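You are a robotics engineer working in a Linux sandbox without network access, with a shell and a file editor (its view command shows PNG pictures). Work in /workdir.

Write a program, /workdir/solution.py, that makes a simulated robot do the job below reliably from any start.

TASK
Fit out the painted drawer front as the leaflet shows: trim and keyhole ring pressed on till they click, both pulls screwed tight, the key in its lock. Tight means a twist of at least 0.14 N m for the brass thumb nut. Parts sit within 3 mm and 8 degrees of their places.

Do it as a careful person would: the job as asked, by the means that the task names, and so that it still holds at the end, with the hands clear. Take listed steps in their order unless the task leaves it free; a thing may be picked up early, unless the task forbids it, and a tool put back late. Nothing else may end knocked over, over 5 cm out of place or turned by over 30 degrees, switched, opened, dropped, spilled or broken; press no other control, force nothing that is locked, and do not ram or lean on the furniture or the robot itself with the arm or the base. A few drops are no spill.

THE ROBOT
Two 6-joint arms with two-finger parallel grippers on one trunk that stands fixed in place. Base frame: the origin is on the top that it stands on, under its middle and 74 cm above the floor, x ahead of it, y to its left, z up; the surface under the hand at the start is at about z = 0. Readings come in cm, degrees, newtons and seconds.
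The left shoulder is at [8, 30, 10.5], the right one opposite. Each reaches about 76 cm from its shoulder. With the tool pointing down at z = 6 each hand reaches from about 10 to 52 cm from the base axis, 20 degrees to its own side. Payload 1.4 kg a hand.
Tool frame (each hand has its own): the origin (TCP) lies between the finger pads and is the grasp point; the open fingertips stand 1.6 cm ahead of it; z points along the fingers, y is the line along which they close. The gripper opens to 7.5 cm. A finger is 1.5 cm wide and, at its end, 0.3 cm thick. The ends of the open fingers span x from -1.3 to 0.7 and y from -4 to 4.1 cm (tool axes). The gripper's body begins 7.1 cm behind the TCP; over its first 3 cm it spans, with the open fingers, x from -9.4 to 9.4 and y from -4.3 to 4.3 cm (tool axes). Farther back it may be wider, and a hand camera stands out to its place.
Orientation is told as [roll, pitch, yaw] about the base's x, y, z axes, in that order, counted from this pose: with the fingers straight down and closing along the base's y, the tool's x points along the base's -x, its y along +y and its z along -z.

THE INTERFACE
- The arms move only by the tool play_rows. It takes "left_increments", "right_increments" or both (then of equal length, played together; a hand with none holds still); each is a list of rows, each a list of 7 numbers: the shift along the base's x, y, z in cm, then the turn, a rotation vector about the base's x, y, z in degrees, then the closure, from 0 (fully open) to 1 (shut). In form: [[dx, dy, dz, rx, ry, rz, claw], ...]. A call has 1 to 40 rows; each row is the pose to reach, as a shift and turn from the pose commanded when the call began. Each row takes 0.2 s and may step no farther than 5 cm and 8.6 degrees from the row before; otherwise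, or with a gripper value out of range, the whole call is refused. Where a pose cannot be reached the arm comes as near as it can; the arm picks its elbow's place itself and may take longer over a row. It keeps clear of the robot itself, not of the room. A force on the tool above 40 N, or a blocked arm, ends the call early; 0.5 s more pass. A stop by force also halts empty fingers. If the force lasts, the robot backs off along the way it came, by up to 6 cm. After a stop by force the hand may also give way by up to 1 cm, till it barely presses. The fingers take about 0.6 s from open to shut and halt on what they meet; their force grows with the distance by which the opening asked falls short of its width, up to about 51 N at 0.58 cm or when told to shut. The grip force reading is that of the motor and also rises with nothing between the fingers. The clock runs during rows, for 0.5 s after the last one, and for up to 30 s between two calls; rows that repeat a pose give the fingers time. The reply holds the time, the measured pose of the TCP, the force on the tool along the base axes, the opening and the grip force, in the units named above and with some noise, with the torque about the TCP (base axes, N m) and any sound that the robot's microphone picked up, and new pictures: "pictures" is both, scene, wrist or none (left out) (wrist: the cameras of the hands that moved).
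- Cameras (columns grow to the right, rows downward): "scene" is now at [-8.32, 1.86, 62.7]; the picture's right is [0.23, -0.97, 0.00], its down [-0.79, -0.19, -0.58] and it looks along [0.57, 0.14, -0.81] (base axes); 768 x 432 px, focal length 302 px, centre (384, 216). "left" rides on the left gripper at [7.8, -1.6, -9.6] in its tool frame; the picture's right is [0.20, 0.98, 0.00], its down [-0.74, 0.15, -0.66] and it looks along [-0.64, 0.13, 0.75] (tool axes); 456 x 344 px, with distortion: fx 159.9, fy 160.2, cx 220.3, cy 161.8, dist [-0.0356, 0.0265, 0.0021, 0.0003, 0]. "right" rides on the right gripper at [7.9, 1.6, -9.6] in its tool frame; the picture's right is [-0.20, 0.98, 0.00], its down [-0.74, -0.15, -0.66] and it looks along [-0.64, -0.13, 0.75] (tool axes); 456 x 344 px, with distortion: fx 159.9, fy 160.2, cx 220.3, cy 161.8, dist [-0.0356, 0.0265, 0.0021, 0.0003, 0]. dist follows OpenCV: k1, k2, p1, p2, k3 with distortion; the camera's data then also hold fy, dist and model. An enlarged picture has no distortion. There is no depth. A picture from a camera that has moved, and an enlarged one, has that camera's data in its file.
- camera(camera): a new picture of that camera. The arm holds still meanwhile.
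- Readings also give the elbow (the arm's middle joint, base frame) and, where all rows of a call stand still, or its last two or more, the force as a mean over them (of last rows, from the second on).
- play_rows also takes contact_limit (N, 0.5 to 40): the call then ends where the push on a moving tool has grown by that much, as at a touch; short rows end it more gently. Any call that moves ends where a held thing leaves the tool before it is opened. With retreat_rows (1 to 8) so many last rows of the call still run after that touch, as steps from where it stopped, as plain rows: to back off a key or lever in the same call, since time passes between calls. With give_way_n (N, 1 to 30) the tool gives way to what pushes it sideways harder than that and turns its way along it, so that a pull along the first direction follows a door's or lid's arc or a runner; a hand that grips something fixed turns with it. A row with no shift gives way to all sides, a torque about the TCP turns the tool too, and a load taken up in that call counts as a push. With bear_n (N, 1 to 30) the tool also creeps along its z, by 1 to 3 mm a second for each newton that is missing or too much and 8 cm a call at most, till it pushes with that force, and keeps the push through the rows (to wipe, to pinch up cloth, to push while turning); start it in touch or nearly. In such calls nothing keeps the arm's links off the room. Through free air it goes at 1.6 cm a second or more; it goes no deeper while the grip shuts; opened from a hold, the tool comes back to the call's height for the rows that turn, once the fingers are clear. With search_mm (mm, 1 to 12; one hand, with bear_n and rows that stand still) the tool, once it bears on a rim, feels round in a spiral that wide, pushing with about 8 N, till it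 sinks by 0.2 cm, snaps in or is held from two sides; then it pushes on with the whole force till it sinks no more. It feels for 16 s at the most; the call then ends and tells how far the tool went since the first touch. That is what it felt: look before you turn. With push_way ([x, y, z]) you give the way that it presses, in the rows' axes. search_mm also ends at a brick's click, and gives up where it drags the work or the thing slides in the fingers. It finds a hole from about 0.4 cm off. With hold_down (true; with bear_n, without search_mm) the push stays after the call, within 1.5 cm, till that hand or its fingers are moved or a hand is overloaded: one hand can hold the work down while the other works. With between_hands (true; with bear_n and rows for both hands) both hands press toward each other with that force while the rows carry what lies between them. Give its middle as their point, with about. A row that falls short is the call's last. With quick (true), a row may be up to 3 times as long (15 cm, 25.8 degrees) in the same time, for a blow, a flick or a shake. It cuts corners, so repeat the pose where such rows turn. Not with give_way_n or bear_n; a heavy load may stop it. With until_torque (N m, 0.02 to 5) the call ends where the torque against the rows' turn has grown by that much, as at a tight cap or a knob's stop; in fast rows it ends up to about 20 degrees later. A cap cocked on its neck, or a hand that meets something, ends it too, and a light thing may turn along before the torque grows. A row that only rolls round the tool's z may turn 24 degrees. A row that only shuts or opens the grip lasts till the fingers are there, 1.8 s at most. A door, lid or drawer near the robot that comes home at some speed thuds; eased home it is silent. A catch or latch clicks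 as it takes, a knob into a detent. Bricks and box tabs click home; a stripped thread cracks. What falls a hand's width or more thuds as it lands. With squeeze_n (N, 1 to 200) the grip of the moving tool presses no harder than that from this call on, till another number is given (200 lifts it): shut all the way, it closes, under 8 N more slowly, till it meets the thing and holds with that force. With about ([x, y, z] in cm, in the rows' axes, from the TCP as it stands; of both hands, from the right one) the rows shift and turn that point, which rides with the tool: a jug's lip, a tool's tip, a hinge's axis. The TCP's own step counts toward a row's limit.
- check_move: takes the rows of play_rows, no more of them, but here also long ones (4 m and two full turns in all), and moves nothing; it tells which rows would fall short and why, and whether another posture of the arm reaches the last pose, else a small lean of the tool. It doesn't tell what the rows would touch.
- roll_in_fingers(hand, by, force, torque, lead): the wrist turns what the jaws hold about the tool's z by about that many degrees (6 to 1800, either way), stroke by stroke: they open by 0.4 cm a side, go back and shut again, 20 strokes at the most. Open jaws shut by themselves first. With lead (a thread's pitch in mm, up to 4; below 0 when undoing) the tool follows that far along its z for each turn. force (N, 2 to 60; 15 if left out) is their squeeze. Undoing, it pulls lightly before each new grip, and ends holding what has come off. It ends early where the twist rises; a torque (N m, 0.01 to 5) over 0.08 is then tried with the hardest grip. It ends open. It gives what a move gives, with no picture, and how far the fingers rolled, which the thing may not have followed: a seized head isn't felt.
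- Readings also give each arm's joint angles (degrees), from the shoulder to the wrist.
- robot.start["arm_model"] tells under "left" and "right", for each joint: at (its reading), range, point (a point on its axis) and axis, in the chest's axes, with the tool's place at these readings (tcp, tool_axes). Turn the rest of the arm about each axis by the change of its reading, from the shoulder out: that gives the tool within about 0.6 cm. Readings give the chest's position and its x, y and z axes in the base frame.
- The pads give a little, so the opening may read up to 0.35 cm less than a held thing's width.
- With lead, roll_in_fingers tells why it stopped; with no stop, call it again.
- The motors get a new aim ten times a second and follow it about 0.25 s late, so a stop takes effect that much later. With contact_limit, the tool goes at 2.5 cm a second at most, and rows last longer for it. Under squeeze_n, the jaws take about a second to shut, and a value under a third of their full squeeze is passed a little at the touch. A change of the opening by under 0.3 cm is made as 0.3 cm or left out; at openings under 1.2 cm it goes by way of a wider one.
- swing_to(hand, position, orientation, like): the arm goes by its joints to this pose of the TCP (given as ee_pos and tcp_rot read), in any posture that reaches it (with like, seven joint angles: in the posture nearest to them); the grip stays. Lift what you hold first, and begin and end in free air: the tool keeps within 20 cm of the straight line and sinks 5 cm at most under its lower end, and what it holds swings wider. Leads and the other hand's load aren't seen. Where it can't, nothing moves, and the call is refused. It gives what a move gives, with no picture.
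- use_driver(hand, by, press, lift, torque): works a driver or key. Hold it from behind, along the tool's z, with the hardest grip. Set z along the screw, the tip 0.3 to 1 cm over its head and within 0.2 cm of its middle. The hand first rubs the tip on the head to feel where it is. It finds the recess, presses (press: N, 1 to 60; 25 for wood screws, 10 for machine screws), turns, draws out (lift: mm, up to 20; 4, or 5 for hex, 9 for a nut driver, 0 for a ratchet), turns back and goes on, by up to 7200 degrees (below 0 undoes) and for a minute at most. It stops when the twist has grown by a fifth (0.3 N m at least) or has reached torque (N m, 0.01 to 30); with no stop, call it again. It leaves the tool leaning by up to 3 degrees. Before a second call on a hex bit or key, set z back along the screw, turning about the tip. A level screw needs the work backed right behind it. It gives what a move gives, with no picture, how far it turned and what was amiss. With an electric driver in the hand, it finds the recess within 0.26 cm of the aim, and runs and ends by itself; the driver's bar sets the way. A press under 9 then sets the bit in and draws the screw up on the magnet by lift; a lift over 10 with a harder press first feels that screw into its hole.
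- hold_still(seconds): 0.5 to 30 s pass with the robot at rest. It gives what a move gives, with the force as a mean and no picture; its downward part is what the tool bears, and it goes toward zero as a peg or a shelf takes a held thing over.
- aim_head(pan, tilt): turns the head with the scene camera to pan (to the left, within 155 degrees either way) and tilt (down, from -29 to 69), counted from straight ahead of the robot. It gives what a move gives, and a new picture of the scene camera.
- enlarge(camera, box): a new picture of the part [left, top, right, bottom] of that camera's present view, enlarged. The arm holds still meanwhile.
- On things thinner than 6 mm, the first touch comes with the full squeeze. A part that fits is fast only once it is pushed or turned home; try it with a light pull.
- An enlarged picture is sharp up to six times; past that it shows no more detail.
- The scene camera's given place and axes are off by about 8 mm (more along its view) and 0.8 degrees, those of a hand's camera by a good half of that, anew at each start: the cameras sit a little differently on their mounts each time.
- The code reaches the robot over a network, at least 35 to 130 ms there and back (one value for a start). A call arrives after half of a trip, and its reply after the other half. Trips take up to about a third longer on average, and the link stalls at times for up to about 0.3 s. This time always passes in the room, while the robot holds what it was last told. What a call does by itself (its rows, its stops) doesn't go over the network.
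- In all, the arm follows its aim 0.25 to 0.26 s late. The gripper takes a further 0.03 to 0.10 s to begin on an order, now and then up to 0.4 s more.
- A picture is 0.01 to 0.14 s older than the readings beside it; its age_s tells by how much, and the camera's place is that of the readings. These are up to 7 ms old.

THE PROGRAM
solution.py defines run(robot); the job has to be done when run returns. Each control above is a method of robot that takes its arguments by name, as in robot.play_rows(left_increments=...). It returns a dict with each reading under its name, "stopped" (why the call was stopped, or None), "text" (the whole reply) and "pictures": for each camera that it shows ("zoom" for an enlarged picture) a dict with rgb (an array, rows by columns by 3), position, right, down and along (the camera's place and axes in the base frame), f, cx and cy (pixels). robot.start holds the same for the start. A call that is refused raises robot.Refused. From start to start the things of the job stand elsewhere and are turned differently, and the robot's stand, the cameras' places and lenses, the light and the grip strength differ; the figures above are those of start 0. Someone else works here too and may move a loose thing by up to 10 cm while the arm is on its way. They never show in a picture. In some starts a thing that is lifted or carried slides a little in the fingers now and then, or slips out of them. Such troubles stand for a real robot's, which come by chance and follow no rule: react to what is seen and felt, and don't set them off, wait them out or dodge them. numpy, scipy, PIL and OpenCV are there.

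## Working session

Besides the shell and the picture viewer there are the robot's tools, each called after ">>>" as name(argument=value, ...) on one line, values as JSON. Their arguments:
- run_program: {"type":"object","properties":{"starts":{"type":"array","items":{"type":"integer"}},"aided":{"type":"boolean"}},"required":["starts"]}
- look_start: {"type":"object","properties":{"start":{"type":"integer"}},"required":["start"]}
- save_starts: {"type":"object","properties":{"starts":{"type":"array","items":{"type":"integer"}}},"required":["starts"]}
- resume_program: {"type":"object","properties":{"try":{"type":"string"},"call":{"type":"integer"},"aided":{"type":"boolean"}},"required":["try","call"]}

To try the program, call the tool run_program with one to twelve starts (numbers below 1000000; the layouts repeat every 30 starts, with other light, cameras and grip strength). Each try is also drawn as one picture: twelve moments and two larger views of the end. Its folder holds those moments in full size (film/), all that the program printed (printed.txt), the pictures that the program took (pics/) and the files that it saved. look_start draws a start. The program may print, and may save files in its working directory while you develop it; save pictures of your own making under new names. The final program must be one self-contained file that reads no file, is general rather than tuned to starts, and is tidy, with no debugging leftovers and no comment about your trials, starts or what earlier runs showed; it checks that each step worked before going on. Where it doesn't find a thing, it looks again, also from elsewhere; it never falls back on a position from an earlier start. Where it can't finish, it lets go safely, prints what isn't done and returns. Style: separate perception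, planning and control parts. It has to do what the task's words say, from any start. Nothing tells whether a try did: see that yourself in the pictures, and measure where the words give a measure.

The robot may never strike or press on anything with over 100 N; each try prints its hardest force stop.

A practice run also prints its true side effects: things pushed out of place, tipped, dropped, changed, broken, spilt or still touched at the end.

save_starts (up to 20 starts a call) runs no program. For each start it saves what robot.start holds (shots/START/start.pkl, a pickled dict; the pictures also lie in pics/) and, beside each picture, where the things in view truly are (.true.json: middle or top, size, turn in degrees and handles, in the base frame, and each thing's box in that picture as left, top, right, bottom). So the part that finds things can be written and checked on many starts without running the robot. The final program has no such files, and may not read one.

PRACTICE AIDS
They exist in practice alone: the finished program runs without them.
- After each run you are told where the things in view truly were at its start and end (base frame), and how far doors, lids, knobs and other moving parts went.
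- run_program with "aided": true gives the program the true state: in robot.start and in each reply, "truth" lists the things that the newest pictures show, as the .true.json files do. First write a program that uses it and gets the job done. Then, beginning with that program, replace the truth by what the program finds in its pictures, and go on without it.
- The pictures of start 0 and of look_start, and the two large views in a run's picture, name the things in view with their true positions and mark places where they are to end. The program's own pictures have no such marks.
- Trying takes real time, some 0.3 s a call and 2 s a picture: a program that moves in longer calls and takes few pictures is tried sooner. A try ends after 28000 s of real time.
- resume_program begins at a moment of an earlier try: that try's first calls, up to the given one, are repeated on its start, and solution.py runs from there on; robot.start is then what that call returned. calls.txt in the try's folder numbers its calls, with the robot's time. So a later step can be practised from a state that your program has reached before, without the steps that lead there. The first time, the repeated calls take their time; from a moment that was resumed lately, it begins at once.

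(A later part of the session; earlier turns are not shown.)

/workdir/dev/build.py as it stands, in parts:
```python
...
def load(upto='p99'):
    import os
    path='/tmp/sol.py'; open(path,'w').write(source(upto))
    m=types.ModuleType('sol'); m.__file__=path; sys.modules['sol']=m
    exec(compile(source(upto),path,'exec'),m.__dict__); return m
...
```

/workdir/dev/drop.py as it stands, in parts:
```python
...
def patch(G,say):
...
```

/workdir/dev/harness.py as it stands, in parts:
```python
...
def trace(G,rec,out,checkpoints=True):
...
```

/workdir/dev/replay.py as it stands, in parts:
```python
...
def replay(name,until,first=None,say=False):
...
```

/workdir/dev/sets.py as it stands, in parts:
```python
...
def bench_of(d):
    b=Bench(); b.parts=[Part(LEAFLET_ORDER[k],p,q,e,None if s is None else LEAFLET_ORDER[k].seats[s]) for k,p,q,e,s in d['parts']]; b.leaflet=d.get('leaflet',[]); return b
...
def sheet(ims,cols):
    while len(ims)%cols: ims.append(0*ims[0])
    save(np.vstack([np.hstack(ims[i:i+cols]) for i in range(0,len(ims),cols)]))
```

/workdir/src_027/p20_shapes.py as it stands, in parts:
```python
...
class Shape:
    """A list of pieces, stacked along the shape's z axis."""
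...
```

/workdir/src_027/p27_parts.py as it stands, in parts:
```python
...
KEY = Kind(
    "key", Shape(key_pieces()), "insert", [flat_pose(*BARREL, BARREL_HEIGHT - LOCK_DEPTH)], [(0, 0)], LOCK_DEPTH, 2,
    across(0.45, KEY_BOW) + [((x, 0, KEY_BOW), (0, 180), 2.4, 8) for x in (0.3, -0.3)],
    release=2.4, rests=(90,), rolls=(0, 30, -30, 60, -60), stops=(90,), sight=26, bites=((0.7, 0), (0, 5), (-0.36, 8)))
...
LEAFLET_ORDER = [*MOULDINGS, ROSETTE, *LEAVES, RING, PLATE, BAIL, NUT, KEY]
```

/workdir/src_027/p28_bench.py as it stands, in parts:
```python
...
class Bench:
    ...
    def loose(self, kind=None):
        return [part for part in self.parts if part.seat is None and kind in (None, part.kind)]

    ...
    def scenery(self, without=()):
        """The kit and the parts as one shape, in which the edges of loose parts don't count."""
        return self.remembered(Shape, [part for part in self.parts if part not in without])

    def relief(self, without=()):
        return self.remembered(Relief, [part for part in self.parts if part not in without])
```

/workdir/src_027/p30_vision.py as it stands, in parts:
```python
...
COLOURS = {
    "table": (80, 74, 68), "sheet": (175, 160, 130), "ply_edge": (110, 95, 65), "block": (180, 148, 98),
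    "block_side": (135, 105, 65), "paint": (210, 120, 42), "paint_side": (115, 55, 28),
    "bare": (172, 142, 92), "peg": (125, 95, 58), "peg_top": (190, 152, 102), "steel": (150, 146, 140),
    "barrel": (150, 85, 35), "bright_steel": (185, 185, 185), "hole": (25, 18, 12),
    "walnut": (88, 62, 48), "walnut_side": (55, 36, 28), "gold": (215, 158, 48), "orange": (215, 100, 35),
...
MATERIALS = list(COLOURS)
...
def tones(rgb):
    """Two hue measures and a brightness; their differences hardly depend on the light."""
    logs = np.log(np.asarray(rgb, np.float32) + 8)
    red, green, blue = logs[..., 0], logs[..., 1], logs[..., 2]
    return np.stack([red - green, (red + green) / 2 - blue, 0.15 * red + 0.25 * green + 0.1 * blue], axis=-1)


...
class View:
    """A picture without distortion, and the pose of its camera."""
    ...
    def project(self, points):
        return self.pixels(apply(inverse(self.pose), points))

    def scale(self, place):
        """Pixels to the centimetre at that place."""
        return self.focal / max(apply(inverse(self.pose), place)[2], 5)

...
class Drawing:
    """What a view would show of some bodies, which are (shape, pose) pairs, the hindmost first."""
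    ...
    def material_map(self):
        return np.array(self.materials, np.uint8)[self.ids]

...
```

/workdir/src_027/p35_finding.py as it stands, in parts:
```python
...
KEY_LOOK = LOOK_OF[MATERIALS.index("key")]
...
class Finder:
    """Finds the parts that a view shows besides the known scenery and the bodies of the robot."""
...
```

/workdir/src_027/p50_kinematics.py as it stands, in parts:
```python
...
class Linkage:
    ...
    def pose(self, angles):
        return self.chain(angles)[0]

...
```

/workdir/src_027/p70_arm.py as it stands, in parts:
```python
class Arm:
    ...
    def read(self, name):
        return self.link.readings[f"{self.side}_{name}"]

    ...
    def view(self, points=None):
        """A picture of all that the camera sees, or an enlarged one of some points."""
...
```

```bash
cd /workdir; cat dev/kt.sh; cat dev/drop.py; cat dev/drop_plan.txt; dev/kt.sh 027_38 "short moulding" 60 170
```

```text
#!/bin/bash
# kt.sh run_start pattern n: short trace
grep -E "DROP|SETBACK|UNFINISHED|DRAGGED|TAKE OVER|PRESS AGAIN|HEARD|plan |measure|set_gap 0.00|press |^ +($2) " /workdir/runs/${1/_/_start}/trace.txt | awk '/DROP/{f=1} f' | awk '{if($1 ~ /^[0-9]+$/){$2="";$3=""};print}' | sed -E 's/\[ +/[/g; s/ +\]/]/g; s/([^0-9])0\.([0-9])/\1.\2/g; s/loc\[[^]]*\]//; s/ d \[.*//; s/ F\[.*gap/ gap/; s/ s\[.*//; s/ (left|right) hand\).*//; s/ [0-9.]+s$//; s/  +/ /g' | cut -c1-${4:-150} | head -${3:-30}
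"""Practice only: opens the fingers at chosen moments, to try the recovery."""
import numpy as np, sys, os
PLAN={}   # start -> list of (letter, mode), taken in order when that kind is taken
def plan_for(start):
    return eval(open('/workdir/dev/drop_plan.txt').read()).get(start,'')
def patch(G,say):
    start=int(os.getcwd().split('start')[-1].split('_')[0]); rng=np.random.default_rng(start)
    todo=[(w[0],w[1]) for w in plan_for(start).split()]; K=dict(zip('LSRlrgPBNK',G['LEAFLET_ORDER'])); st={}
    take,play=G['Hand'].take,G['Arm'].play
    def take2(s,part,move):
        st.clear(); job=next((t for t in todo if K[t[0]] is part.kind),None)
        if job and move.seat is not None or job and job[1] in 'lt':
            st.update(hand=s,job=job,mode=job[1])
            if job[1]=='-': todo.remove(job); st.clear()
        return take(s,part,move)
    def play2(s,steps,openings=None,free=False,**k):
        if not st or not st['hand'].held or s is not st['hand'].arm: return play(s,steps,openings,free,**k)
        names={sys._getframe(i).f_code.co_name for i in range(1,6)}; mode=st['mode']
        if mode=='l': n=max(1,sum(x[2]<2.5 for x in steps))
        elif mode in 'ts' and 'swing' in names: n=int(rng.integers(1,len(steps)+1)) if mode=='t' or rng.random()<.5 else 1
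        elif mode=='a' and 'alight' in names: n=int(rng.integers(max(1,len(steps)-3),len(steps)+1))
        else: return play(s,steps,openings,free,**k)
        hand=st['hand']; todo.remove(st['job']); st.clear()
        play(s,steps[:n],None,True)
        if mode=='s':
            axis=hand.held_pose()[:3,1]*rng.choice([-1,1])
            play(s,[np.r_[0,0,0,axis*a] for a in np.linspace(0,55,9)[1:]],None,True)
        say('DROP',mode,hand.held.kind.name,hand.held_pose()[:3,3])
        g=s.gap()+(2.5 if mode=='s' else 1.0)
        play(s,[np.zeros(6)]*3,[g]*3,True)
        if mode=='s':
            play(s,[np.r_[0,0,0,-axis*a] for a in np.linspace(0,55,9)[1:]],None,True)
        play(s,[np.zeros(6)]*3,[0]*3,True)
        return 'the held thing left the tool'
    G['Hand'].take=take2; G['Arm'].play=play2
{30:'Kl', 31:'Kl', 32:'Kt', 33:'Kt', 34:'Ka', 35:'Kl Kt', 36:'Kt Ka', 37:'Ls', 38:'Ss Ss', 39:'Ls Ss', 40:'Ss Ss'}
57 DROP s short moulding [6.24 24.76 1.7]
60 SETBACK the held thing left the tool
 short moulding [6.42 24.15 -.11] y71 t83 q.47 
69 plan short moulding [10.9 -29.04 -1.99] y-90 t1 q.71 right cost 2.0 take [10.85 -29.06 -.29] y-0 l1 -> seat [0. -22.1 0.] y-90 t0 [-.05 -22.1 1.7] y-0 l0
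72 measure m.91 -> short moulding [10.8 -29.02 -1.99] y-90 t1 q.86
72 plan short moulding [10.8 -29.02 -1.98] y-90 t1 q.86 right cost .6 take [10.75 -28.99 -.28] y0 l1 -> seat [0. -22.1 0.] y-90 t0 [-.05 -22.1 1.7] y-0 l0
75 measure m.85 -> short moulding [10.82 -28.98 -2.03] y-90 t1 q.91
77 set_gap .00 [10.76 -28.93 -.44] y0 l1 gap1.52 g51.0
82 DROP s short moulding [9.88 -28.62 2.89]
85 SETBACK the held thing left the tool
 short moulding [9.92 -28.47 -1.84] y-87 t2 q.90 
93 plan short moulding [9.92 -28.47 -1.84] y-87 t2 q.90 right cost 3.2 take [10.19 -28.51 -.07] y3 l16 -> seat [0. -22.1 0.] y-90 t0 [.22 -22.1 1.78] y-0 l15
96 measure m.90 -> short moulding [9.98 -28.49 -1.96] y-87 t0 q.85
96 plan short moulding [9.98 -28.49 -1.96] y-87 t0 q.85 right cost 1.4 take [10.22 -28.47 -.18] y3 l15 -> seat [0. -22.1 0.] y-90 t0 [.22 -22.1 1.78] y-0 l15
99 measure m.92 -> short moulding [9.99 -28.49 -1.96] y-87 t1 q.85
101 set_gap .00 [10.14 -28.46 -.31] y3 l15 gap1.52 g51.1
125 HEARD snap
125 press 31 clicked True [.15 .01 -.28] gap1.52 g51.0
130 measure m.91 -> short moulding [-0. -22.09 -.03] y-90 t1 q.87
131 plan short moulding [6.42 24.15 .03] y71 t83 q.47 left cost .0 take [6.42 24.79 2.46] y-15 l0 -> STOP [6.4 21.65 .03] y71 t83 [6.4 22.29 2.46] y-15 l0
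134 measure m.93 -> short moulding [6.58 24.24 0.] y88 t73 q.56
 short moulding [6.58 24.24 0.] y88 t73 q.56 
134 plan short moulding [6.58 24.24 0.] y88 t73 q.56 left cost .0 take [6.57 24.87 2.51] y-15 l0 -> STOP [6.59 21.74 0.] y88 t73 [6.59 22.37 2.51] y-15 l0
139 press 6 clicked False [.03 .13 -.33] gap.0 g35.9
142 DRAGGED [6.51 22.82 4.75] y-15 l1
 short moulding [5.92 24.35 1.36] y-90 t159 q.62 
150 plan short moulding [5.92 24.35 1.36] y-90 t159 q.62 left cost .0 take [5.9 24.59 3.12] y-15 l0 -> STOP [6.1 21.86 1.36] y-90 t159 [6.08 22.09 3.12] y-15 l0
153 measure m.92 -> short moulding [6.26 24.84 1.45] y-91 t166 q.74
 short moulding [6.79 24.95 -.97] y-91 t16 q.52 
154 plan short moulding [6.79 24.95 -.96] y-91 t16 q.52 left cost 14.7 take [8.33 25.55 1.14] y-2 l17 -> seat [0. 22.1 0.] y-90 t0 [1.63 22.1 2.11] y-0 l8
157 measure m.93 -> short moulding [6.54 24.64 -.4] y-90 t34 q.93
157 SETBACK the short moulding can't be taken where it lies
 short moulding [6.49 24.22 .02] y96 t70 q.58 
165 plan short moulding [6.49 24.22 .07] y96 t70 q.58 left cost .0 take [6.5 24.84 2.67] y-15 l0 -> STOP [6.48 21.72 .07] y96 t70 [6.48 22.34 2.67] y-15 l0
168 measure m.91 -> short moulding [6.48 24.64 -.28] y91 t35 q.90
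168 SETBACK the short moulding can't be taken where it lies
 short moulding [6.29 -52.43 -2.1] y154 t164 q.40 
227 plan short moulding [6.29 -52.43 -1.86] y154 t164 q.40 right cost .0 take [6.43 -52.53 -.14] y-45 l0 -> STOP [4.25 -50.97 -1.86] y154 t164 [4.4 -51.08 -.14] y-45 l0
230 measure m.96 -> short moulding [8.69 -49.42 -2.12] y154 t164 q.04
 short moulding [7.09 -49.58 -2.07] y-91 t168 q.48 
234 SETBACK the short moulding isn't where it was seen
 short moulding [7.47 28.14 -.62] y90 t158 q.82 
249 plan short moulding [7.47 28.14 -.62] y90 t158 q.82 left cost .1 take [7.47 27.9 1.12] y-45 l0 -> STOP [7.48 30.64 -.62] y90 t158 [7.48 30.4 1.12] y-45 l0
252 measure m.93 -> short moulding [3.52 29.08 -.88] y68 t158 q.04
256 SETBACK the short moulding isn't where it was seen
 short moulding [7.12 -52.19 -2.7] y122 t92 q.44 
293 plan short moulding [7.12 -52.19 -2.43] y122 t92 q.44 right cost .1 take [7.06 -52.84 -.17] y0 l0 -> STOP [7.34 -49.7 -2.43] y122 t92 [7.28 -50.35 -.17] y0 l0
296 measure m.88 -> short moulding [7.12 -52.05 -2.46] y99 t102 q.19
 short moulding [6.86 -52.52 -2.09] y90 t169 q.45 
300 SETBACK the short moulding isn't where it was seen
 short moulding [4.71 -49.71 -2.07] y-88 t155 q.47 
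308 plan short moulding [4.71 -49.71 -1.91] y-88 t155 q.47 right cost .1 take [4.73 -49.43 -.08] y-90 l0 -> STOP [4.53 -52.21 -1.91] y-88 t155 [4.55 -51.93 -.08] y-90 l0
311 measure m.98 -> short moulding [7.14 -49.48 -1.62] y-83 t144 q.42
 short moulding [7.14 -49.48 -1.62] y-83 t144 q.42 
 short moulding [6.87 -49.5 -1.61] y-92 t145 q.41 
315 SETBACK the short moulding isn't where it was seen
 short moulding [6.97 -52.11 -2.72] y123 t91 q.43 
365 plan short moulding [6.97 -52.11 -2.52] y123 t91 q.43 right cost .3 take [6.93 -52.76 -.27] y45 l0 -> STOP [7.12 -49.62 -2.52] y123 t91 [7.08 -50.27 -.27] y45 l0
368 measure m.83 -> short moulding [7.07 -51.89 -2.51] y55 t98 q.12
 short moulding [7.13 -52.14 -2.06] y93 t160 q.47 
```

```bash
cd /workdir; cat dev/harness.py; cat dev/replay.py; cat dev/sets.py
```

```text
"""Tracing, checkpoints and replay for development runs. install(globals(), ...) wraps the program."""
import pickle, time, sys, io, os, traceback, resource, functools, glob
import numpy as np, cv2
np.set_printoptions(precision=2,suppress=True,linewidth=200)
class Rec:
    def __init__(s,robot,n=0):
        s.r=robot; s.start=robot.start; s.Refused=robot.Refused; s.n=n; s.f=open('log.pkl','wb'); s.t=robot.start.get('t',0); s.deadline=1e99
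        pickle.dump((0,'start',{},robot.start),s.f)
    def __getattr__(s,name):
        f=getattr(s.r,name)
        def g(**k):
            t=time.time(); s.n+=1
            if t>s.deadline: raise Done
            try: o=f(**k)
            except s.Refused as e:
                pickle.dump((s.n,name,k,{'refused':str(e)}),s.f); raise
            c={a:b for a,b in o.items() if a!='text'}; c['_wall']=time.time()-t
            c['pictures']={a:{x:y for x,y in b.items() if x!='rgb'} for a,b in o.get('pictures',{}).items()}
            pickle.dump((s.n,name,k,c),s.f); s.f.flush(); s.t=o.get('t',s.t)
            return o
        return g
def read_log(folder):
    out=[]
    with open(folder+'/log.pkl','rb') as f:
        while True:
            try: out.append(pickle.load(f))
            except Exception: return out
@functools.lru_cache(None)
def picture_files(folder):
    L=read_log(folder); calls=[e[0] for e in L[1:] if e[3].get('pictures')]
    files=sorted((f for f in glob.glob(folder+'/pics/*.png') if not os.path.basename(f).startswith('000')),key=lambda f:int(os.path.basename(f).split('_')[0]))
    return dict(zip(calls[::-1],files[::-1])) if len(files)>len(calls)+3 else dict(zip(calls,files))
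def registry(G):
    R={'KEY_IN_HOLDER':G['KEY_IN_HOLDER']}
    for k in G['LEAFLET_ORDER']:
        R['kind '+k.name]=k
        for i,s in enumerate(k.seats): R[f'seat {k.name} {i}']=s
    for n,v in G.items():
        if isinstance(v,type) and v.__module__==G['Job'].__module__: R['class '+n]=v
    return R
def freeze(G,job,path):
    R={id(v):n for n,v in registry(G).items()}; R[id(job.head.link.robot)]='robot'; R[id(job.bench.made)]='made'
    def enc(o,memo):
        if id(o) in R: return ('ref',R[id(o)])
        if id(o) in memo: return ('old',memo[id(o)])
        if id(type(o)) in R:
            memo[id(o)]=i=len(memo); return ('obj',i,R[id(type(o))],{k:enc(v,memo) for k,v in vars(o).items() if k not in('smooth','widened')})
        if isinstance(o,dict) and 'text' not in o: return ('dict',{k:enc(v,memo) for k,v in o.items()})
        if isinstance(o,list): return ('list',[enc(v,memo) for v in o])
        return ('raw',o)
    pickle.dump(enc(job,{}),open(path,'wb'))
def thaw(G,path,robot):
    R=registry(G); R['robot']=robot; R['made']={}; memo={}
    def dec(e):
        if e[0]=='ref': return R[e[1]]
        if e[0]=='old': return memo[e[1]]
        if e[0]=='obj':
            o=memo[e[1]]=object.__new__(R[e[2]]); o.__dict__.update({k:dec(v) for k,v in e[3].items()})
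            if e[2]=='class Relief': o.widened={}
            return o
        if e[0]=='dict': return {k:dec(v) for k,v in e[1].items()}
        if e[0]=='list': return [dec(v) for v in e[1]]
        return e[1]
    return dec(pickle.load(open(path,'rb')))
def trace(G,rec,out,checkpoints=True):
    t0=time.time(); sb=G['step_between']; last={}
    def say(*a): print(f'{rec.n:4d} {rec.t:6.0f} {time.time()-t0:5.0f}',*a,file=out,flush=True)
    def P(T): return f"{T[:3,3]} y{G['yaw_of'](T):.0f} t{G['tilt_of'](T):.0f}"
    def tool(T): return f"{T[:3,3]} y{G['yaw_of'](T@G['make_pose'](G['FINGERS_DOWN'])):.0f} l{180-G['tilt_of'](T):.0f}"
    def part(p): return f'{p.kind.name} {P(p.pose)} q{p.quality:.2f}'
    def wrap(cls,name,after=None,before=None):
        owner=G[cls] if cls else None; f=getattr(owner,name) if cls else G[name]
        @functools.wraps(f)
        def g(*a,**k):
            b=before(*a,**k) if before else None
            r=f(*a,**k)
            if after: after(r,b,*a,**k)
            return r
        setattr(owner,name,g) if cls else G.__setitem__(name,g)
    def F(arm): return f"F{np.array(arm.read('contact_force'))} M{np.array(arm.read('moment'))} gap{arm.gap()} g{arm.read('grasp_force')} s{arm.strain()}"
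    wrap(None,'fit_shape',lambda r,b,*a,**k: last.update(fit=r))
    wrap('Head','find_kit',lambda r,b,s: say('kit',P(r),'m%.2f'%last['fit'].match))
    wrap('Head','overview',lambda r,b,*a: say('overview m%.2f'%last['fit'].match,r[1].size))
    wrap(None,'find_leaflet',lambda r,b,v: say('leaflet',P(r)))
    wrap(None,'survey',lambda r,b,bench,*a,**k: say('survey:',*['\n       '+part(p) for p in bench.loose() if p not in b],'\n       lost:',[p.kind.name for p in b if p not in bench.parts],'known',len(bench.loose())),lambda bench,*a,**k: list(bench.parts))
    wrap('Arm','calibrate',lambda r,b,s,*a: say('calibrate',s.side,s.mount[:3,3],'m%.2f'%last['fit'].match))
    wrap('Arm','sighting',lambda r,b,*a: last.setdefault('ms',[]).append('%.2f'%r.match))
    wrap('ArmErrors','loosen',None,lambda s: say('  LOOSEN'))
    wrap('Arm','locate',lambda r,b,s,*a: last.update(loc=f"loc{sb(b,s.pose())} m"+'/'.join(last.pop('ms'))+('' if r else ' LOST')),lambda s,*a: s.pose())
    wrap('Hand','look',lambda r,b,s,points=None: points is None and say('  look',last['loc']))
    wrap('Hand','measure',lambda r,b,s,p: say('  measure',last['loc'],'->',part(r[0]),'d',sb(p.pose,r[0].pose)))
    wrap('Hand','watch',lambda r,b,s,goal=None: say('  watch',last['loc'],'dH',sb(s.arm.pose()@b,s.held_pose()),'m%.2f/%.2f/%.2f'%(last['grip1'],last.pop('grip5',0),last.pop('grip10',0)),*(['err',sb(goal,s.held_pose())] if goal is not None else [])),lambda s,*a: s.grip)
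    wrap('Hand','travel',lambda r,b,s,q: say(' travel',s.arm.side,tool(s.arm.pose()),'miss',sb(s.arm.errors.true_pose(q),s.arm.pose())[:3],'%.0fs'%(rec.t-b)),lambda *a: rec.t)
    wrap('Job','plan',lambda m,b,s,p: say('plan',part(p),m.side,'cost %.1f'%m.cost+(' aside %.2f'%m.aside if m.aside else ''),'take',tool(m.tool()),'->','seat' if m.seat is not None else 'STOP',P(m.goal),tool(m.goal@m.grasp),'%.1fs'%(time.process_time()-b)),lambda *a: time.process_time())
    wrap('Job','search_near',None,lambda s,p: say('search_near',p))
    wrap('Arm','set_gap',lambda r,b,s,g: say('  set_gap %.2f'%g,tool(s.pose()),F(s)))
    wrap('Arm','press',lambda r,b,s,f: say('  press',f,'clicked',s.link.clicked,sb(b,s.pose())[:3],F(s)),lambda s,f: s.pose())
    wrap('Fitter','sink',lambda r,b,s,d: say('  sink',sb(s.goal,s.hand.held_pose()),F(s.arm)))
    wrap('Arm','descend',lambda r,b,s,T: say('  descend',r,'miss',sb(T,s.pose())[:3],F(s)))
    wrap('Fitter','take_over',None,lambda s: say('TAKE OVER')); wrap('NutTurner','take_over',None,lambda s: say('TAKE OVER'))
    wrap('Arm','wriggle',lambda r,b,s,d: say('  wriggle',sb(b,s.pose()),F(s)),lambda s,d: s.pose())
    wrap('Arm','is_kept_from',lambda r,b,s,T,o: say('  kept_from',r,s.side,tool(T)))
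    wrap('Hand','drag',lambda r,b,s,p,m: say('DRAGGED',tool(s.arm.pose())))
    wrap('Fitter','press_again',None,lambda *a: say('PRESS AGAIN'))
    wrap('Hand','back_off',None,lambda s: say('BACK OFF',s.arm.side,F(s.arm)))
    wrap('Arm','roll',lambda r,b,s,poses,o,**k: say('  roll',len(poses),'%.1f'%o,k,'miss',sb(poses[-1],s.pose()),F(s),r and 'STOPPED '+r[:60]))
    wrap('Arm','follow',lambda r,b,s,poses: say('  follow %.0f'%sb(poses[0],poses[-1])[5],sb(b,s.pose()),F(s)),lambda s,*a: s.pose())
    wrap('NutTurner','tighten',lambda r,b,s: say('  tighten',r,'idle %.2f'%s.idle,'span',s.span))
    wrap('Hand','fit_grip',lambda r,b,s,v,g,l,t: last.update({f'grip{t}':r.match}))
    wrap('Fitter','heed_touch',lambda r,b,s: say('  heed',sb(b,s.hand.held_pose())),lambda s: s.hand.held_pose())
    wrap('NutTurner','height',lambda r,b,s: say('  height %.3f'%r,'m%.2f'%last['fit'].match,last['loc']))
    def heard(r,b,s,control,**k):
        if r.get('heard') or r.get('stopped'): say('   HEARD',r.get('heard'),(r.get('stopped') or '')[:150])
    wrap('Link','call',heard)
    def begin(job,kind):
        say('=====',kind.name,'cpu %.0f rss %.0f'%(time.process_time(),resource.getrusage(0).ru_maxrss/1e3))
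        if checkpoints: freeze(G,job,f'job_{rec.n}.pkl')
    wrap('Job','fit_one',None,begin)
    init=G['Setback'].__init__
    def raised(s,*a): init(s,*a); say('SETBACK',*a)
    G['Setback'].__init__=raised
    return say
def install(G,resume=None,steps=None,quiet=True,only=None,wall=None,extra=None):
    real=G['run']
    def run(robot):
        cv2.setNumThreads(1)
        rec=Rec(robot,resume[1] if resume else 0); out=open('trace.txt','w'); say=trace(G,rec,out); count=[0]
        if quiet: G['print']=lambda *a: (say('PRINT',*a), count.__setitem__(0,count[0]+1) if a[0].startswith('Setback') else print(*a))
        if steps:
            f=G['Job'].fit_one; done=[0]
            def limited(s,k):
                if done[0]>=steps: raise G['Unfinished']('the trial ends here')
                done[0]+=1; f(s,k)
            G['Job'].fit_one=limited
        t0=time.time()
        if extra: __import__(extra).patch(G,say)
        if wall:
            rec.deadline=t0+wall+420
            f2=G['Job'].carry
            def timed(s,k):
                if time.time()-t0>wall: raise G['Unfinished']('the trial ends here')
                return f2(s,k)
            G['Job'].carry=timed
        start=int(os.getcwd().split('start')[-1].split('_')[0]) if only else 0
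        if only and start in only:
            K=dict(zip('LSRlrgPBNK',G['LEAFLET_ORDER']))
            search=G['Finder'].search; now=['']
            G['Finder'].search=lambda s,kinds,*a: search(s,[G['KEY']] if now[0]=='K' and len(kinds)>1 else kinds,*a)
            def some(job):
                left=''; job.take_stock()
                for c in only[start]:
                    now[0]=c
                    try: job.fit_one(K[c])
                    except G['Unfinished'] as e: say('UNFINISHED',e); left+=c
                job.withdraw(); print('left:',left)
            G['Job'].run=some
        try:
            if resume: thaw(G,f'/workdir/runs/{resume[0]}/job_{resume[1]}.pkl',rec).run()
            else: real(rec)
        except Done: say('CUT OFF'); print('cut off')
        except Exception:
            say(traceback.format_exc()); print(traceback.format_exc()[-500:])
        print('setbacks',count[0],'t %.0f'%rec.t,'calls',rec.n,'cpu %.0f rss %.0f'%(time.process_time(),resource.getrusage(0).ru_maxrss/1e3))
    G['run']=run
class Done(BaseException): pass
class Replay:
    """Answers the program's calls from a recorded try."""
    class Refused(Exception): pass
    def __init__(s,folder,n=0,until=10**9):
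        s.folder=folder; L=read_log(folder); s.start=L[0][3]; s.log={e[0]:e for e in L}; s.n=n; s.t=0; s.until=until
    def __getattr__(s,name):
        def g(**k):
            s.n+=1
            if s.n>s.until or s.n not in s.log: raise Done
            _,n,k0,o=s.log[s.n]
            if n!=name: print('diverged',s.n,n,name); raise Done
            if 'refused' in o: raise s.Refused(o['refused'])
            o=dict(o,text=''); s.t=o.get('t',s.t)
            o['pictures']={c:dict(p,rgb=cv2.imread(picture_files(s.folder)[s.n])[...,::-1].copy()) for c,p in o['pictures'].items()}
            return o
        return g
"""replay(run_start, until): replays from the last checkpoint; returns job and the list of looks."""
import sys,os; sys.path.insert(0,'/workdir/dev')
from hd import *
import harness, sol
G=vars(sol); LOOKS_=[]; CUR={}
_look=sol.Hand.look
def look(s,points=None):
    v=_look(s,points); LOOKS_.append(dict(n=CUR['r'].n,views=v,hand=s,tool=s.arm.pose(),gap=s.arm.gap(),scenery=s.bench.scenery(),held=s.held,grip=s.grip,first=s.first_grip,parts=[(p.kind,p.pose.copy(),p.seat is not None) for p in s.bench.parts])); return v
sol.Hand.look=look
_watch=sol.Hand.watch
def watch(s,goal=None):
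    r=_watch(s,goal); LOOKS_[-1].update(grip=s.grip,goal=goal); return r
sol.Hand.watch=watch
def replay(name,until,first=None,say=False):
    folder='/workdir/runs/'+name.replace('_','_start'); LOOKS_.clear()
    n=max(int(f.split('job_')[1][:-4]) for f in glob.glob(folder+'/job_*.pkl') if int(f.split('job_')[1][:-4])<=(first or until))
    r=CUR['r']=harness.Replay(folder,n,until); job=harness.thaw(G,f'{folder}/job_{n}.pkl',r)
    line=[l for l in open(folder+'/trace.txt') if l.split()[:1]==[str(n)] and '=====' in l][-1]
    kind=next(k for k in LEAFLET_ORDER if '= '+k.name in line)
    sol.print=lambda *a: None
    try: job.fit_one(kind)
    except (harness.Done,Unfinished): pass
    return job,{l['n']:l for l in LOOKS_}
def draw(l,which=-1,scale=1,loose=False,extra=(),size=None):
    v=l['views'][which]; k=scale; im=cv2.resize(v.rgb,None,fx=k,fy=k,interpolation=cv2.INTER_CUBIC)
    B=[(l['scenery'],np.eye(4))]+([(l['held'].kind.shape,l['tool']@l['grip'])] if l['held'] else [])+list(extra)+[(gripper_shape(l['gap']),l['tool'])]
    d=Drawing(v,B)
    for i,c in zip(range(len(B)),[(0,255,255)]+[(0,255,0)]*(len(B)-2)+[(255,0,255)]):
        e=d.edges(i,4./k*1.5)
        if e is not None:
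            for p in e.pixels*k: im[int(p[1]),int(p[0])]=c
    cv2.putText(im,str(l['n']),(4,16),0,.55,(255,255,255),2)
    return im if size is None else cv2.resize(im,size,interpolation=cv2.INTER_AREA)
def sheet(ims,cols):
    while len(ims)%cols: ims.append(0*ims[0])
    save(np.vstack([np.hstack(ims[i:i+cols]) for i in range(0,len(ims),cols)]))
from hd import *
import pickle, sol
def bench_of(d):
    b=Bench(); b.parts=[Part(LEAFLET_ORDER[k],p,q,e,None if s is None else LEAFLET_ORDER[k].seats[s]) for k,p,q,e,s in d['parts']]; b.leaflet=d.get('leaflet',[]); return b
def show(v,bodies,k=1,hide=()):
    im=cv2.resize(v.rgb,None,fx=k,fy=k,interpolation=cv2.INTER_CUBIC); d=Drawing(v,list(bodies)+list(hide))
    for i in range(len(bodies)):
        e=d.edges(i,5/k)
        if e is not None:
            for p in e.pixels*k: im[int(p[1]),int(p[0])]=(0,255,0)
    return im
def sheet(ims,cols):
    while len(ims)%cols: ims.append(0*ims[0])
    save(np.vstack([np.hstack(ims[i:i+cols]) for i in range(0,len(ims),cols)]))
```

```bash
cd /workdir; cat dev/keytest.py; cat dev/hd.py; dev/kt.sh 027_31 key 30 150; grep -c search_near runs/027_start31/trace.txt
```

```text
from sets import *
import sys,time
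S=pickle.load(open('../pics/lyingkey.pkl','rb'))
ims=[]
for d in S:
    b=bench_of(d); b.parts=[p for p in b.parts if p.seat is not None]
    v=View(*d['view']); robot=[(Shape(p),T) for p,T in d['robot']]
    t=time.time(); survey(b,v,robot)
    ks=b.loose()
    print(d['name'],'%.1fs'%(time.time()-t),[(p.pose[:3,3].round(2),apply(p.pose,[0,0,KEY_BOW]).round(2),'roll %.0f'%np.degrees(np.arcsin(p.pose[2,1])),'q%.2f'%p.quality) for p in ks])
"""offline head data of run 16"""
from tools import *
import json

def truth_of(s):
    th={}
    for f in glob.glob(f'/workdir/shots/{s}/pics/*.true.json'):
        j=json.load(open(f)); j=j['things'] if isinstance(j,dict) else j
        for t in j: th[(t['name'],tuple(t['centre']))]=t
    th=list(th.values()); k=np.mean([t['centre'] for t in th if 'plate' in t['name']],0)+[7.2,0,0]; k[2]=3.4
    return k,th
def mosaic16(s):
    L=load(16,s); p=[o for n,k,o in L if n=='aim_head'][1]['pictures']['scene']
    Z=[o['pictures']['zoom'] for n,k,o in L if k.get('camera')=='scene']
    f=3*p['f']; c=3*np.array([p['cx'],p['cy']]); im=cv2.resize(p['rgb'],None,fx=3,fy=3,interpolation=cv2.INTER_CUBIC); lo=[];hi=[]
    for z in sorted(Z,key=lambda z:z['f']):
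        k=f/z['f']; o=c-k*np.array([z['cx'],z['cy']]); M=np.array([[k,0,o[0]+.5*k-.5],[0,k,o[1]+.5*k-.5]])
        w=cv2.warpAffine(z['rgb'],M,im.shape[1::-1],flags=cv2.INTER_CUBIC,borderMode=cv2.BORDER_REPLICATE); m=cv2.warpAffine(np.ones(z['rgb'].shape[:2],'u1'),M,im.shape[1::-1],flags=cv2.INTER_NEAREST)>0
        im[m]=w[m]; lo.append(o); hi.append(o+k*np.array([768,432]))
    lo=np.maximum(np.min(lo,0),0).astype(int); hi=np.max(hi,0).astype(int)
    o=[o for n,k,o in L if n=='aim_head'][1]
    return View(im[lo[1]:hi[1],lo[0]:hi[0]].copy(),f,c-lo,cam_pose(p)),L,o
45 DROP l key [20.3 -38.51 .16]
46 HEARD thud
47 SETBACK the held thing left the tool
 key [8.46 -57.13 -2.6] y-55 t90 q.32 
101 plan key [8.46 -57.13 -2.6] y-55 t90 q.32 right cost 70.4 aside .48 take [3.86 -60.02 -1.13] y-129 l44 -> seat [.4 0. -1.2] y0 t0 [-1.05 0. 4.22] 
104 measure m.95 -> key [9.26 -57.13 -2.21] y-54 t100 q.07
108 SETBACK the key isn't where it was seen
168 plan key [20.3 -38.5 -2.] y0 t0 q1.00 right cost 8.0 take [20.3 -38.68 2.9] y90 l22 -> seat [.4 0. -1.2] y0 t0 [.4 -.18 3.7] y90 l22
171 measure m.84 -> key [20.19 -38.45 -2.] y12 t6 q.30
 key [20.19 -38.45 -2.] y12 t6 q.30 
 key [20.26 -38.49 -2.] y0 t2 q.41 
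175 SETBACK the key isn't where it was seen
279 plan key [20.3 -38.5 -2.] y0 t0 q1.00 right cost 11.0 take [20.3 -38.68 2.9] y90 l22 -> seat [.4 0. -1.2] y0 t0 [.4 -.18 3.7] y90 l22
282 measure m.84 -> key [20.2 -38.45 -2.] y13 t6 q.32
286 SETBACK the key isn't where it was seen
390 plan key [20.3 -38.5 -2.] y0 t0 q1.00 right cost 14.0 take [20.3 -38.68 2.9] y90 l22 -> seat [.4 0. -1.2] y0 t0 [.4 -.18 3.7] y90 l22
393 measure m.86 -> key [20.2 -38.44 -2.] y13 t6 q.31
397 SETBACK the key isn't where it was seen
405 UNFINISHED no key is to be found
50
```

```bash
cd /workdir/dev; cat keyset.py | head -30; for s in 31 32 33 35 36; do echo $s; grep -E "=====|DROP|search_near|survey" ../runs/027_start$s/trace.txt | awk '/DROP/{f=1} f' | awk '{printf "%s:%s%s%s ", $1,$4,$5,$6}' | cut -c1-700; echo; done
```

```text
from hd import *
import pickle, sol
D=pickle.load(open('/workdir/pics/keylooks.pkl','rb'))
KINDS={k.name:k for k in LEAFLET_ORDER}
def get(name,n):
    l=dict(D[name,n]); l['views']=[View(*v) for v in l['views']]; l['n']=n
    b=Bench(); b.parts=[Part(KINDS[a],p,1.0,1.0,np.eye(4) if s else None) for a,p,s in l['parts']]; l['bench']=b; l['scenery']=b.scenery(); return l
def crop(l,pose,k=1.0,size=(300,330),outline=True,which=-1):
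    v=l['views'][which]; im=v.rgb.copy()
    if outline:
        e=Drawing(v,[(l['scenery'],np.eye(4)),(KEY.shape,pose),(gripper_shape(l['gap']),l['tool'])]).edges(1,5)
        if e is not None:
            for p in e.pixels: im[int(p[1]),int(p[0])]=(0,255,0)
    c=v.project(apply(pose,np.array([0,0,2.3]))); w=np.array(size)/k
    M=np.array([[k,0,size[0]/2-k*c[0]],[0,k,size[1]/2-k*c[1]]]); im=cv2.warpAffine(im,M,size,flags=cv2.INTER_CUBIC)
    cv2.putText(im,str(l['n']),(4,16),0,.55,(255,255,255),2); return im
def sheet(ims,cols):
    while len(ims)%cols: ims.append(0*ims[0])
    save(np.vstack([np.hstack(ims[i:i+cols]) for i in range(0,len(ims),cols)]))
31
45:DROPlkey 49:search_near[20.32 55:survey: 63:survey: 63:search_near[17. 69:survey: 69:search_near[15. 75:survey: 75:search_near[2. 81:survey: 81:search_near[21. 88:survey: 88:search_near[-12.-36. 94:survey: 94:search_near[0. 100:survey: 104:survey: 108:survey: 110:search_near[4. 116:survey: 116:search_near[-13.-12. 122:survey: 122:search_near[21.12. 129:survey: 129:search_near[0. 135:survey: 135:search_near[-13.12. 142:survey: 142:search_near[15.28. 149:survey: 149:search_near[17.41. 155:survey: 155:search_near[-12.36. 161:survey: 161:search_near[2. 167:survey: 171:survey: 175:survey: 177:search_near[20.7 183:survey: 191:survey: 191:search_near[17. 197:survey: 197:search_near[15. 203:surve

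32
46:DROPtkey 50:search_near[3.19 56:survey: 60:survey: 80:survey: 89:search_near[6.16 95:survey: 99:survey: 109:search_near[4.09 115:survey: 120:survey: 

33
45:DROPtkey 49:search_near[3.91 55:survey: 

35
74:DROPlkey 78:search_near[20.4 84:survey: 92:survey: 92:search_near[17. 98:survey: 98:search_near[15. 104:survey: 104:search_near[2. 110:survey: 113:survey: 117:survey: 119:search_near[25.22 125:survey: 125:search_near[21. 131:survey: 131:search_near[-12.-36. 137:survey: 139:search_near[-13.16-34.07 145:survey: 145:search_near[0. 151:survey: 151:search_near[-13.-12. 158:survey: 158:search_near[21.12. 165:survey: 165:search_near[0. 171:survey: 171:search_near[-13.12. 177:survey: 177:search_near[15.28. 184:survey: 184:search_near[17.41. 190:survey: 190:search_near[-12.36. 196:survey: 196:search_near[2. 202:survey: 216:DROPtkey 220:search_near[20.86 226:survey: 234:survey: 234:search_near[15. 

36
129:DROPtkey 133:search_near[17.55 139:survey: 147:survey: 147:search_near[15. 153:survey: 156:survey: 160:survey: 162:search_near[16.13 168:survey: 172:survey: 185:DROPakey 201:survey: 204:survey: 
```

```bash
cd /workdir/dev; cat > t.py <<'E'
from replay import *
import pickle
OUT=[]; sv=sol.survey
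def survey(bench,view,robot,doubted=()):
    OUT.append(dict(name=NAME+'@%d'%CUR['r'].n,view=(view.rgb,view.focal,view.centre,view.pose.copy()),robot=[(s.pieces,T) for s,T in robot],leaflet=bench.leaflet,
      parts=[(LEAFLET_ORDER.index(p.kind),p.pose.copy(),p.quality,p.evidence,None if p.seat is None else [s is p.seat for s in p.kind.seats].index(True)) for p in bench.parts]))
    return sv(bench,view,robot,doubted)
sol.survey=survey
search=sol.Finder.search
sol.Finder.search=lambda s,kinds,*a: search(s,[KEY] if len(kinds)>1 else kinds,*a)
for NAME,first,until in (('027_31',45,101),('027_32',46,121),('027_33',45,56),('027_35',74,111),('027_35',74,241),('027_36',129,205)):
    n=len(OUT); replay(NAME,until,first); print(NAME,[d['name'][7:] for d in OUT[n:]])
D={d['name']:d for d in OUT}
pickle.dump(D,open('../pics/lyingkey2.pkl','wb'))
E
time python3 t.py 2>&1 | tail
```

```text
diverged 47 play_rows enlarge
027_32 []
diverged 46 play_rows enlarge
027_33 []
diverged 75 play_rows enlarge
027_35 []
diverged 75 play_rows enlarge
027_35 []
diverged 130 play_rows enlarge
027_36 []
real	0m24.468s
user	0m24.176s
sys	0m0.188s
```

```bash
cd /workdir/dev; cat > collect.py <<'E'
"""collect.py run_start first until [key]: saves the views of all surveys of a replay to pics/views/"""
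from replay import *
import pickle, drop
NAME,first,until=sys.argv[1],int(sys.argv[2]),int(sys.argv[3]); OUT=[]; sv=sol.survey
def survey(bench,view,robot,doubted=()):
    OUT.append(dict(name=NAME+'@%d'%CUR['r'].n,view=(view.rgb,view.focal,view.centre,view.pose.copy()),robot=[(s.pieces,T) for s,T in robot],leaflet=bench.leaflet,
      parts=[(LEAFLET_ORDER.index(p.kind),p.pose.copy(),p.quality,p.evidence,None if p.seat is None else [s is p.seat for s in p.kind.seats].index(True)) for p in bench.parts]))
    return sv(bench,view,robot,doubted)
sol.survey=survey
search=sol.Finder.search
if 'key' in sys.argv: sol.Finder.search=lambda s,kinds,*a: search(s,[KEY] if len(kinds)>1 else kinds,*a)
folder='/workdir/runs/'+NAME.replace('_','_start')
if 'DROP' in open(folder+'/trace.txt').read():
    os.chdir(folder); drop.patch(G,lambda *a: None); os.chdir('/workdir/dev')
replay(NAME,until,first); print(NAME,[d['name'][7:] for d in OUT])
os.makedirs('../pics/views',exist_ok=True)
for d in OUT: pickle.dump(d,open('../pics/views/'+d['name']+'.pkl','wb'))
E
(python3 collect.py 027_31 45 101 key; python3 collect.py 027_32 46 121 key;  python3 collect.py 027_33 45 56 key) 2>&1 | tail -5 & (python3 collect.py 027_35 74 241 key; python3 collect.py 027_36 129 205 key) 2>&1 | tail -5; wait
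```

```text
027_31 ['55', '63', '69', '75', '81', '88', '94', '100']
027_32 ['56', '60', '80', '95', '99', '115', '120']
027_33 ['55']
027_35 ['84', '92', '98', '104', '110', '113', '117', '125', '131', '137', '145', '151', '158', '165', '171', '177', '184', '190', '196', '202', '226', '234', '240']
027_36 ['139', '147', '153', '156', '160', '168', '172', '201', '204']
```

```bash
cd /workdir/dev; cat >> sets.py <<'E'
def getview(name):
    d=pickle.load(open(f'/workdir/pics/views/{name}.pkl','rb')); return View(*d['view']),[(Shape(p),T) for p,T in d['robot']],bench_of(d)
def around(v,place,r=5.5,size=300,im=None):
    c=v.project(np.array(place,float)); k=size/(2*r*v.scale(np.array(place,float)))
    return cv2.warpAffine(v.rgb if im is None else im,np.array([[k,0,size/2-k*c[0]],[0,k,size/2-k*c[1]]]),(size,size),flags=cv2.INTER_CUBIC)
def label(im,t): cv2.putText(im,t,(4,16),0,.5,(255,255,255),1); return im
E
cat > t.py <<'E'
from sets import *
C=[('027_31@55',(23.5,-47.1,-3.1)),('027_31@63',(23.5,-47.1,-3.1)),('027_31@69',(23.5,-47.1,-3.1)),('027_31@81',(23.5,-47.1,-3.1)),
('027_35@226',(22.5,-35.9,-1.8)),('027_35@234',(22.5,-35.9,-1.8)),('027_35@240',(22.5,-35.9,-1.8)),('027_35@84',(20.3,-38.5,0)),
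('027_36@139',(18,-24,-1.8)),('027_36@147',(18,-24,-1.8)),('027_36@153',(18,-24,-1.8)),('027_36@168',(18,-24,-1.8)),
('027_32@56',(3.5,-3,0)),('027_32@95',(5,-3,0)),('027_32@115',(4,-3,0)),('027_33@55',(4,-3,0))]
ims=[]
for n,p in C:
    v,r,b=getview(n); ims.append(label(around(v,p,7),n+' s%.0f'%v.scale(np.array(p))))
    print(n,[(q.pose[:3,3].round(1),q.quality) for q in b.loose(KEY)])
sheet(ims,4)
E
python3 t.py
```

```text
027_31@55 []
027_31@63 []
027_31@69 []
027_31@81 []
027_35@226 []
027_35@234 []
027_35@240 []
027_35@84 []
027_36@139 []
027_36@147 []
027_36@153 []
027_36@168 []
027_32@56 []
027_32@95 []
027_32@115 []
027_33@55 []
```

View /workdir/pics/o.png

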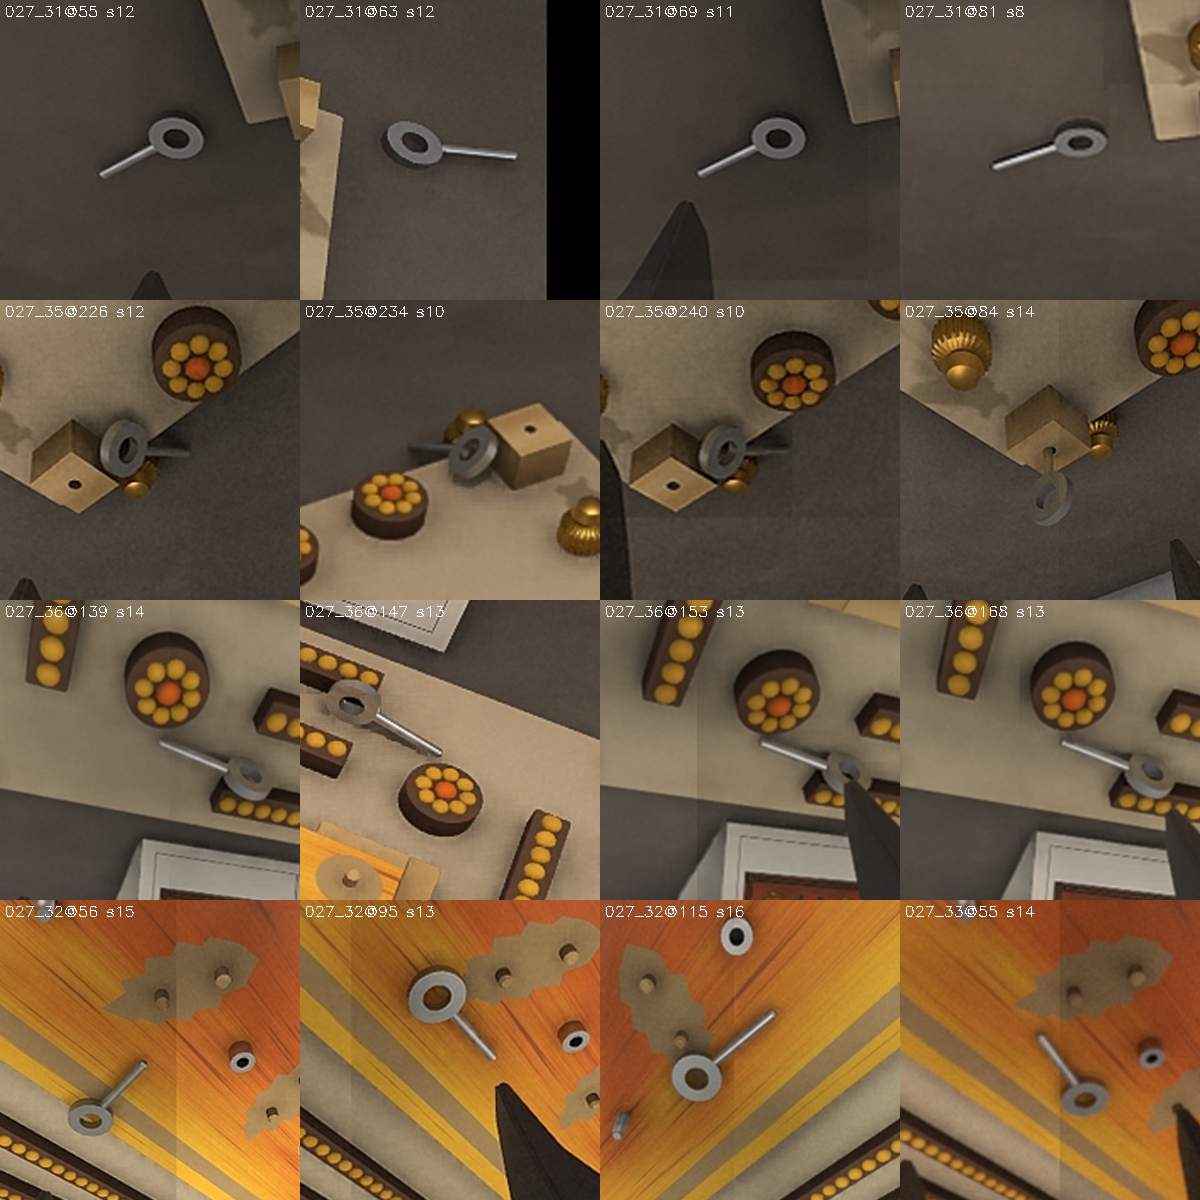

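```bash
cd /workdir/dev; cat > t.py <<'E'
from sets import *
C=[('027_31@55',(23.5,-47.1,-3.1),[(160,140),(192,140),(176,152),(125,162),(230,200)]),('027_31@63',(23.5,-47.1,-3.1),[(95,135),(130,150),(180,153),(150,220)]),('027_31@81',(23.5,-47.1,-3.1),[(160,142),(200,142),(125,158),(150,220)]),
('027_35@226',(22.5,-35.9,-1.8),[(110,150),(135,140),(165,150),(200,220)]),('027_35@234',(22.5,-35.9,-1.8),[(185,140),(160,165),(130,148),(100,100)]),('027_35@84',(20.3,-38.5,0),[(140,190),(155,215),(150,165),(200,220)]),
('027_36@139',(18,-24,-1.8),[(232,170),(262,180),(195,155),(100,150)]),('027_36@147',(18,-24,-1.8),[(38,95),(65,115),(110,135),(200,150)]),
('027_32@56',(3.5,-3,0),[(78,222),(105,215),(125,180)]),('027_32@95',(5,-3,0),[(118,100),(157,95),(175,138)]),('027_33@55',(4,-3,0),[(168,198),(202,198),(155,155)])]
ims=[]
for n,p,px in C:
    v,r,b=getview(n); f=Finder(v,b.scenery(),b.relief(),r); c=f.coarse
    m=Drawing(c,f.scenery+r).material_map()==MATERIALS.index('sheet'); t=tones(c.smooth); t+=tones(COLOURS['sheet'])-np.median(t[m],axis=0)
    T=around(c,p,7,im=t); S=around(c,p,7,im=f.strangeness); O=around(c,p,7,im=f.odds[KEY_LOOK])
    print(n,' '.join(f'{T[y,x].round(2)} s{S[y,x]:.1f}' for x,y in px))
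    ims.append(label(cv2.cvtColor((127+127*O.clip(-1,1)).astype('u1'),cv2.COLOR_GRAY2RGB),n))
sheet(ims,4)
E
python3 t.py | sed 's/  */ /g'
```

```text
027_31@55 [-0.02 -0.01 2.33] s3.0 [-0.03 -0.01 2.37] s3.4 [-0.03 -0.01 2.37] s3.3 [-0.02 -0.02 2.45] s3.7 [0.06 0.12 2.12] s0.6
027_31@63 [-0.02 -0.01 2.43] s3.5 [-0.03 -0.02 2.43] s3.6 [-0.02 -0.03 2.48] s3.9 [0.06 0.13 2.27] s0.3
027_31@81 [-0.03 -0.01 2.47] s3.3 [-0.01 0.01 2.45] s2.8 [-0.01 -0. 2.49] s3.0 [0.06 0.13 2.25] s0.5
027_35@226 [0.02 0.07 2.3 ] s5.3 [0.04 0.12 2.15] s2.6 [0.04 0.1 2.14] s0.7 [0.06 0.15 2.15] s0.6
027_35@234 [0. 0.04 2.37] snan [0.01 0.05 2.31] s3.6 [0.04 0.08 2.15] s1.6 [0.05 0.13 2.26] s0.3
027_35@84 [0.02 0.06 2.33] s1.5 [-0. 0.04 2.45] s2.3 [0.17 0.42 2.36] s0.4 [0.07 0.15 2.29] s0.6
027_36@139 [0.08 0.22 2.36] s1.1 [0.1 0.25 2.34] snan [0.02 0.07 2.55] s3.1 [0.08 0.22 2.48] s0.4
027_36@147 [0.12 0.27 2.37] snan [0.11 0.26 2.4 ] snan [0.01 0.06 2.59] s3.2 [0.08 0.23 2.59] s0.6
027_32@56 [0.03 0.1 2.37] s2.5 [0. 0.04 2.46] s15.3 [0.07 0.14 2.4 ] s14.6
027_32@95 [0. 0.05 2.43] s17.5 [-0.01 0.03 2.53] s6.3 [0.06 0.1 2.53] s16.7
027_33@55 [-0.01 0.02 2.42] s17.4 [0.01 0.04 2.44] s17.9 [0.04 0.07 2.55] s17.2
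```

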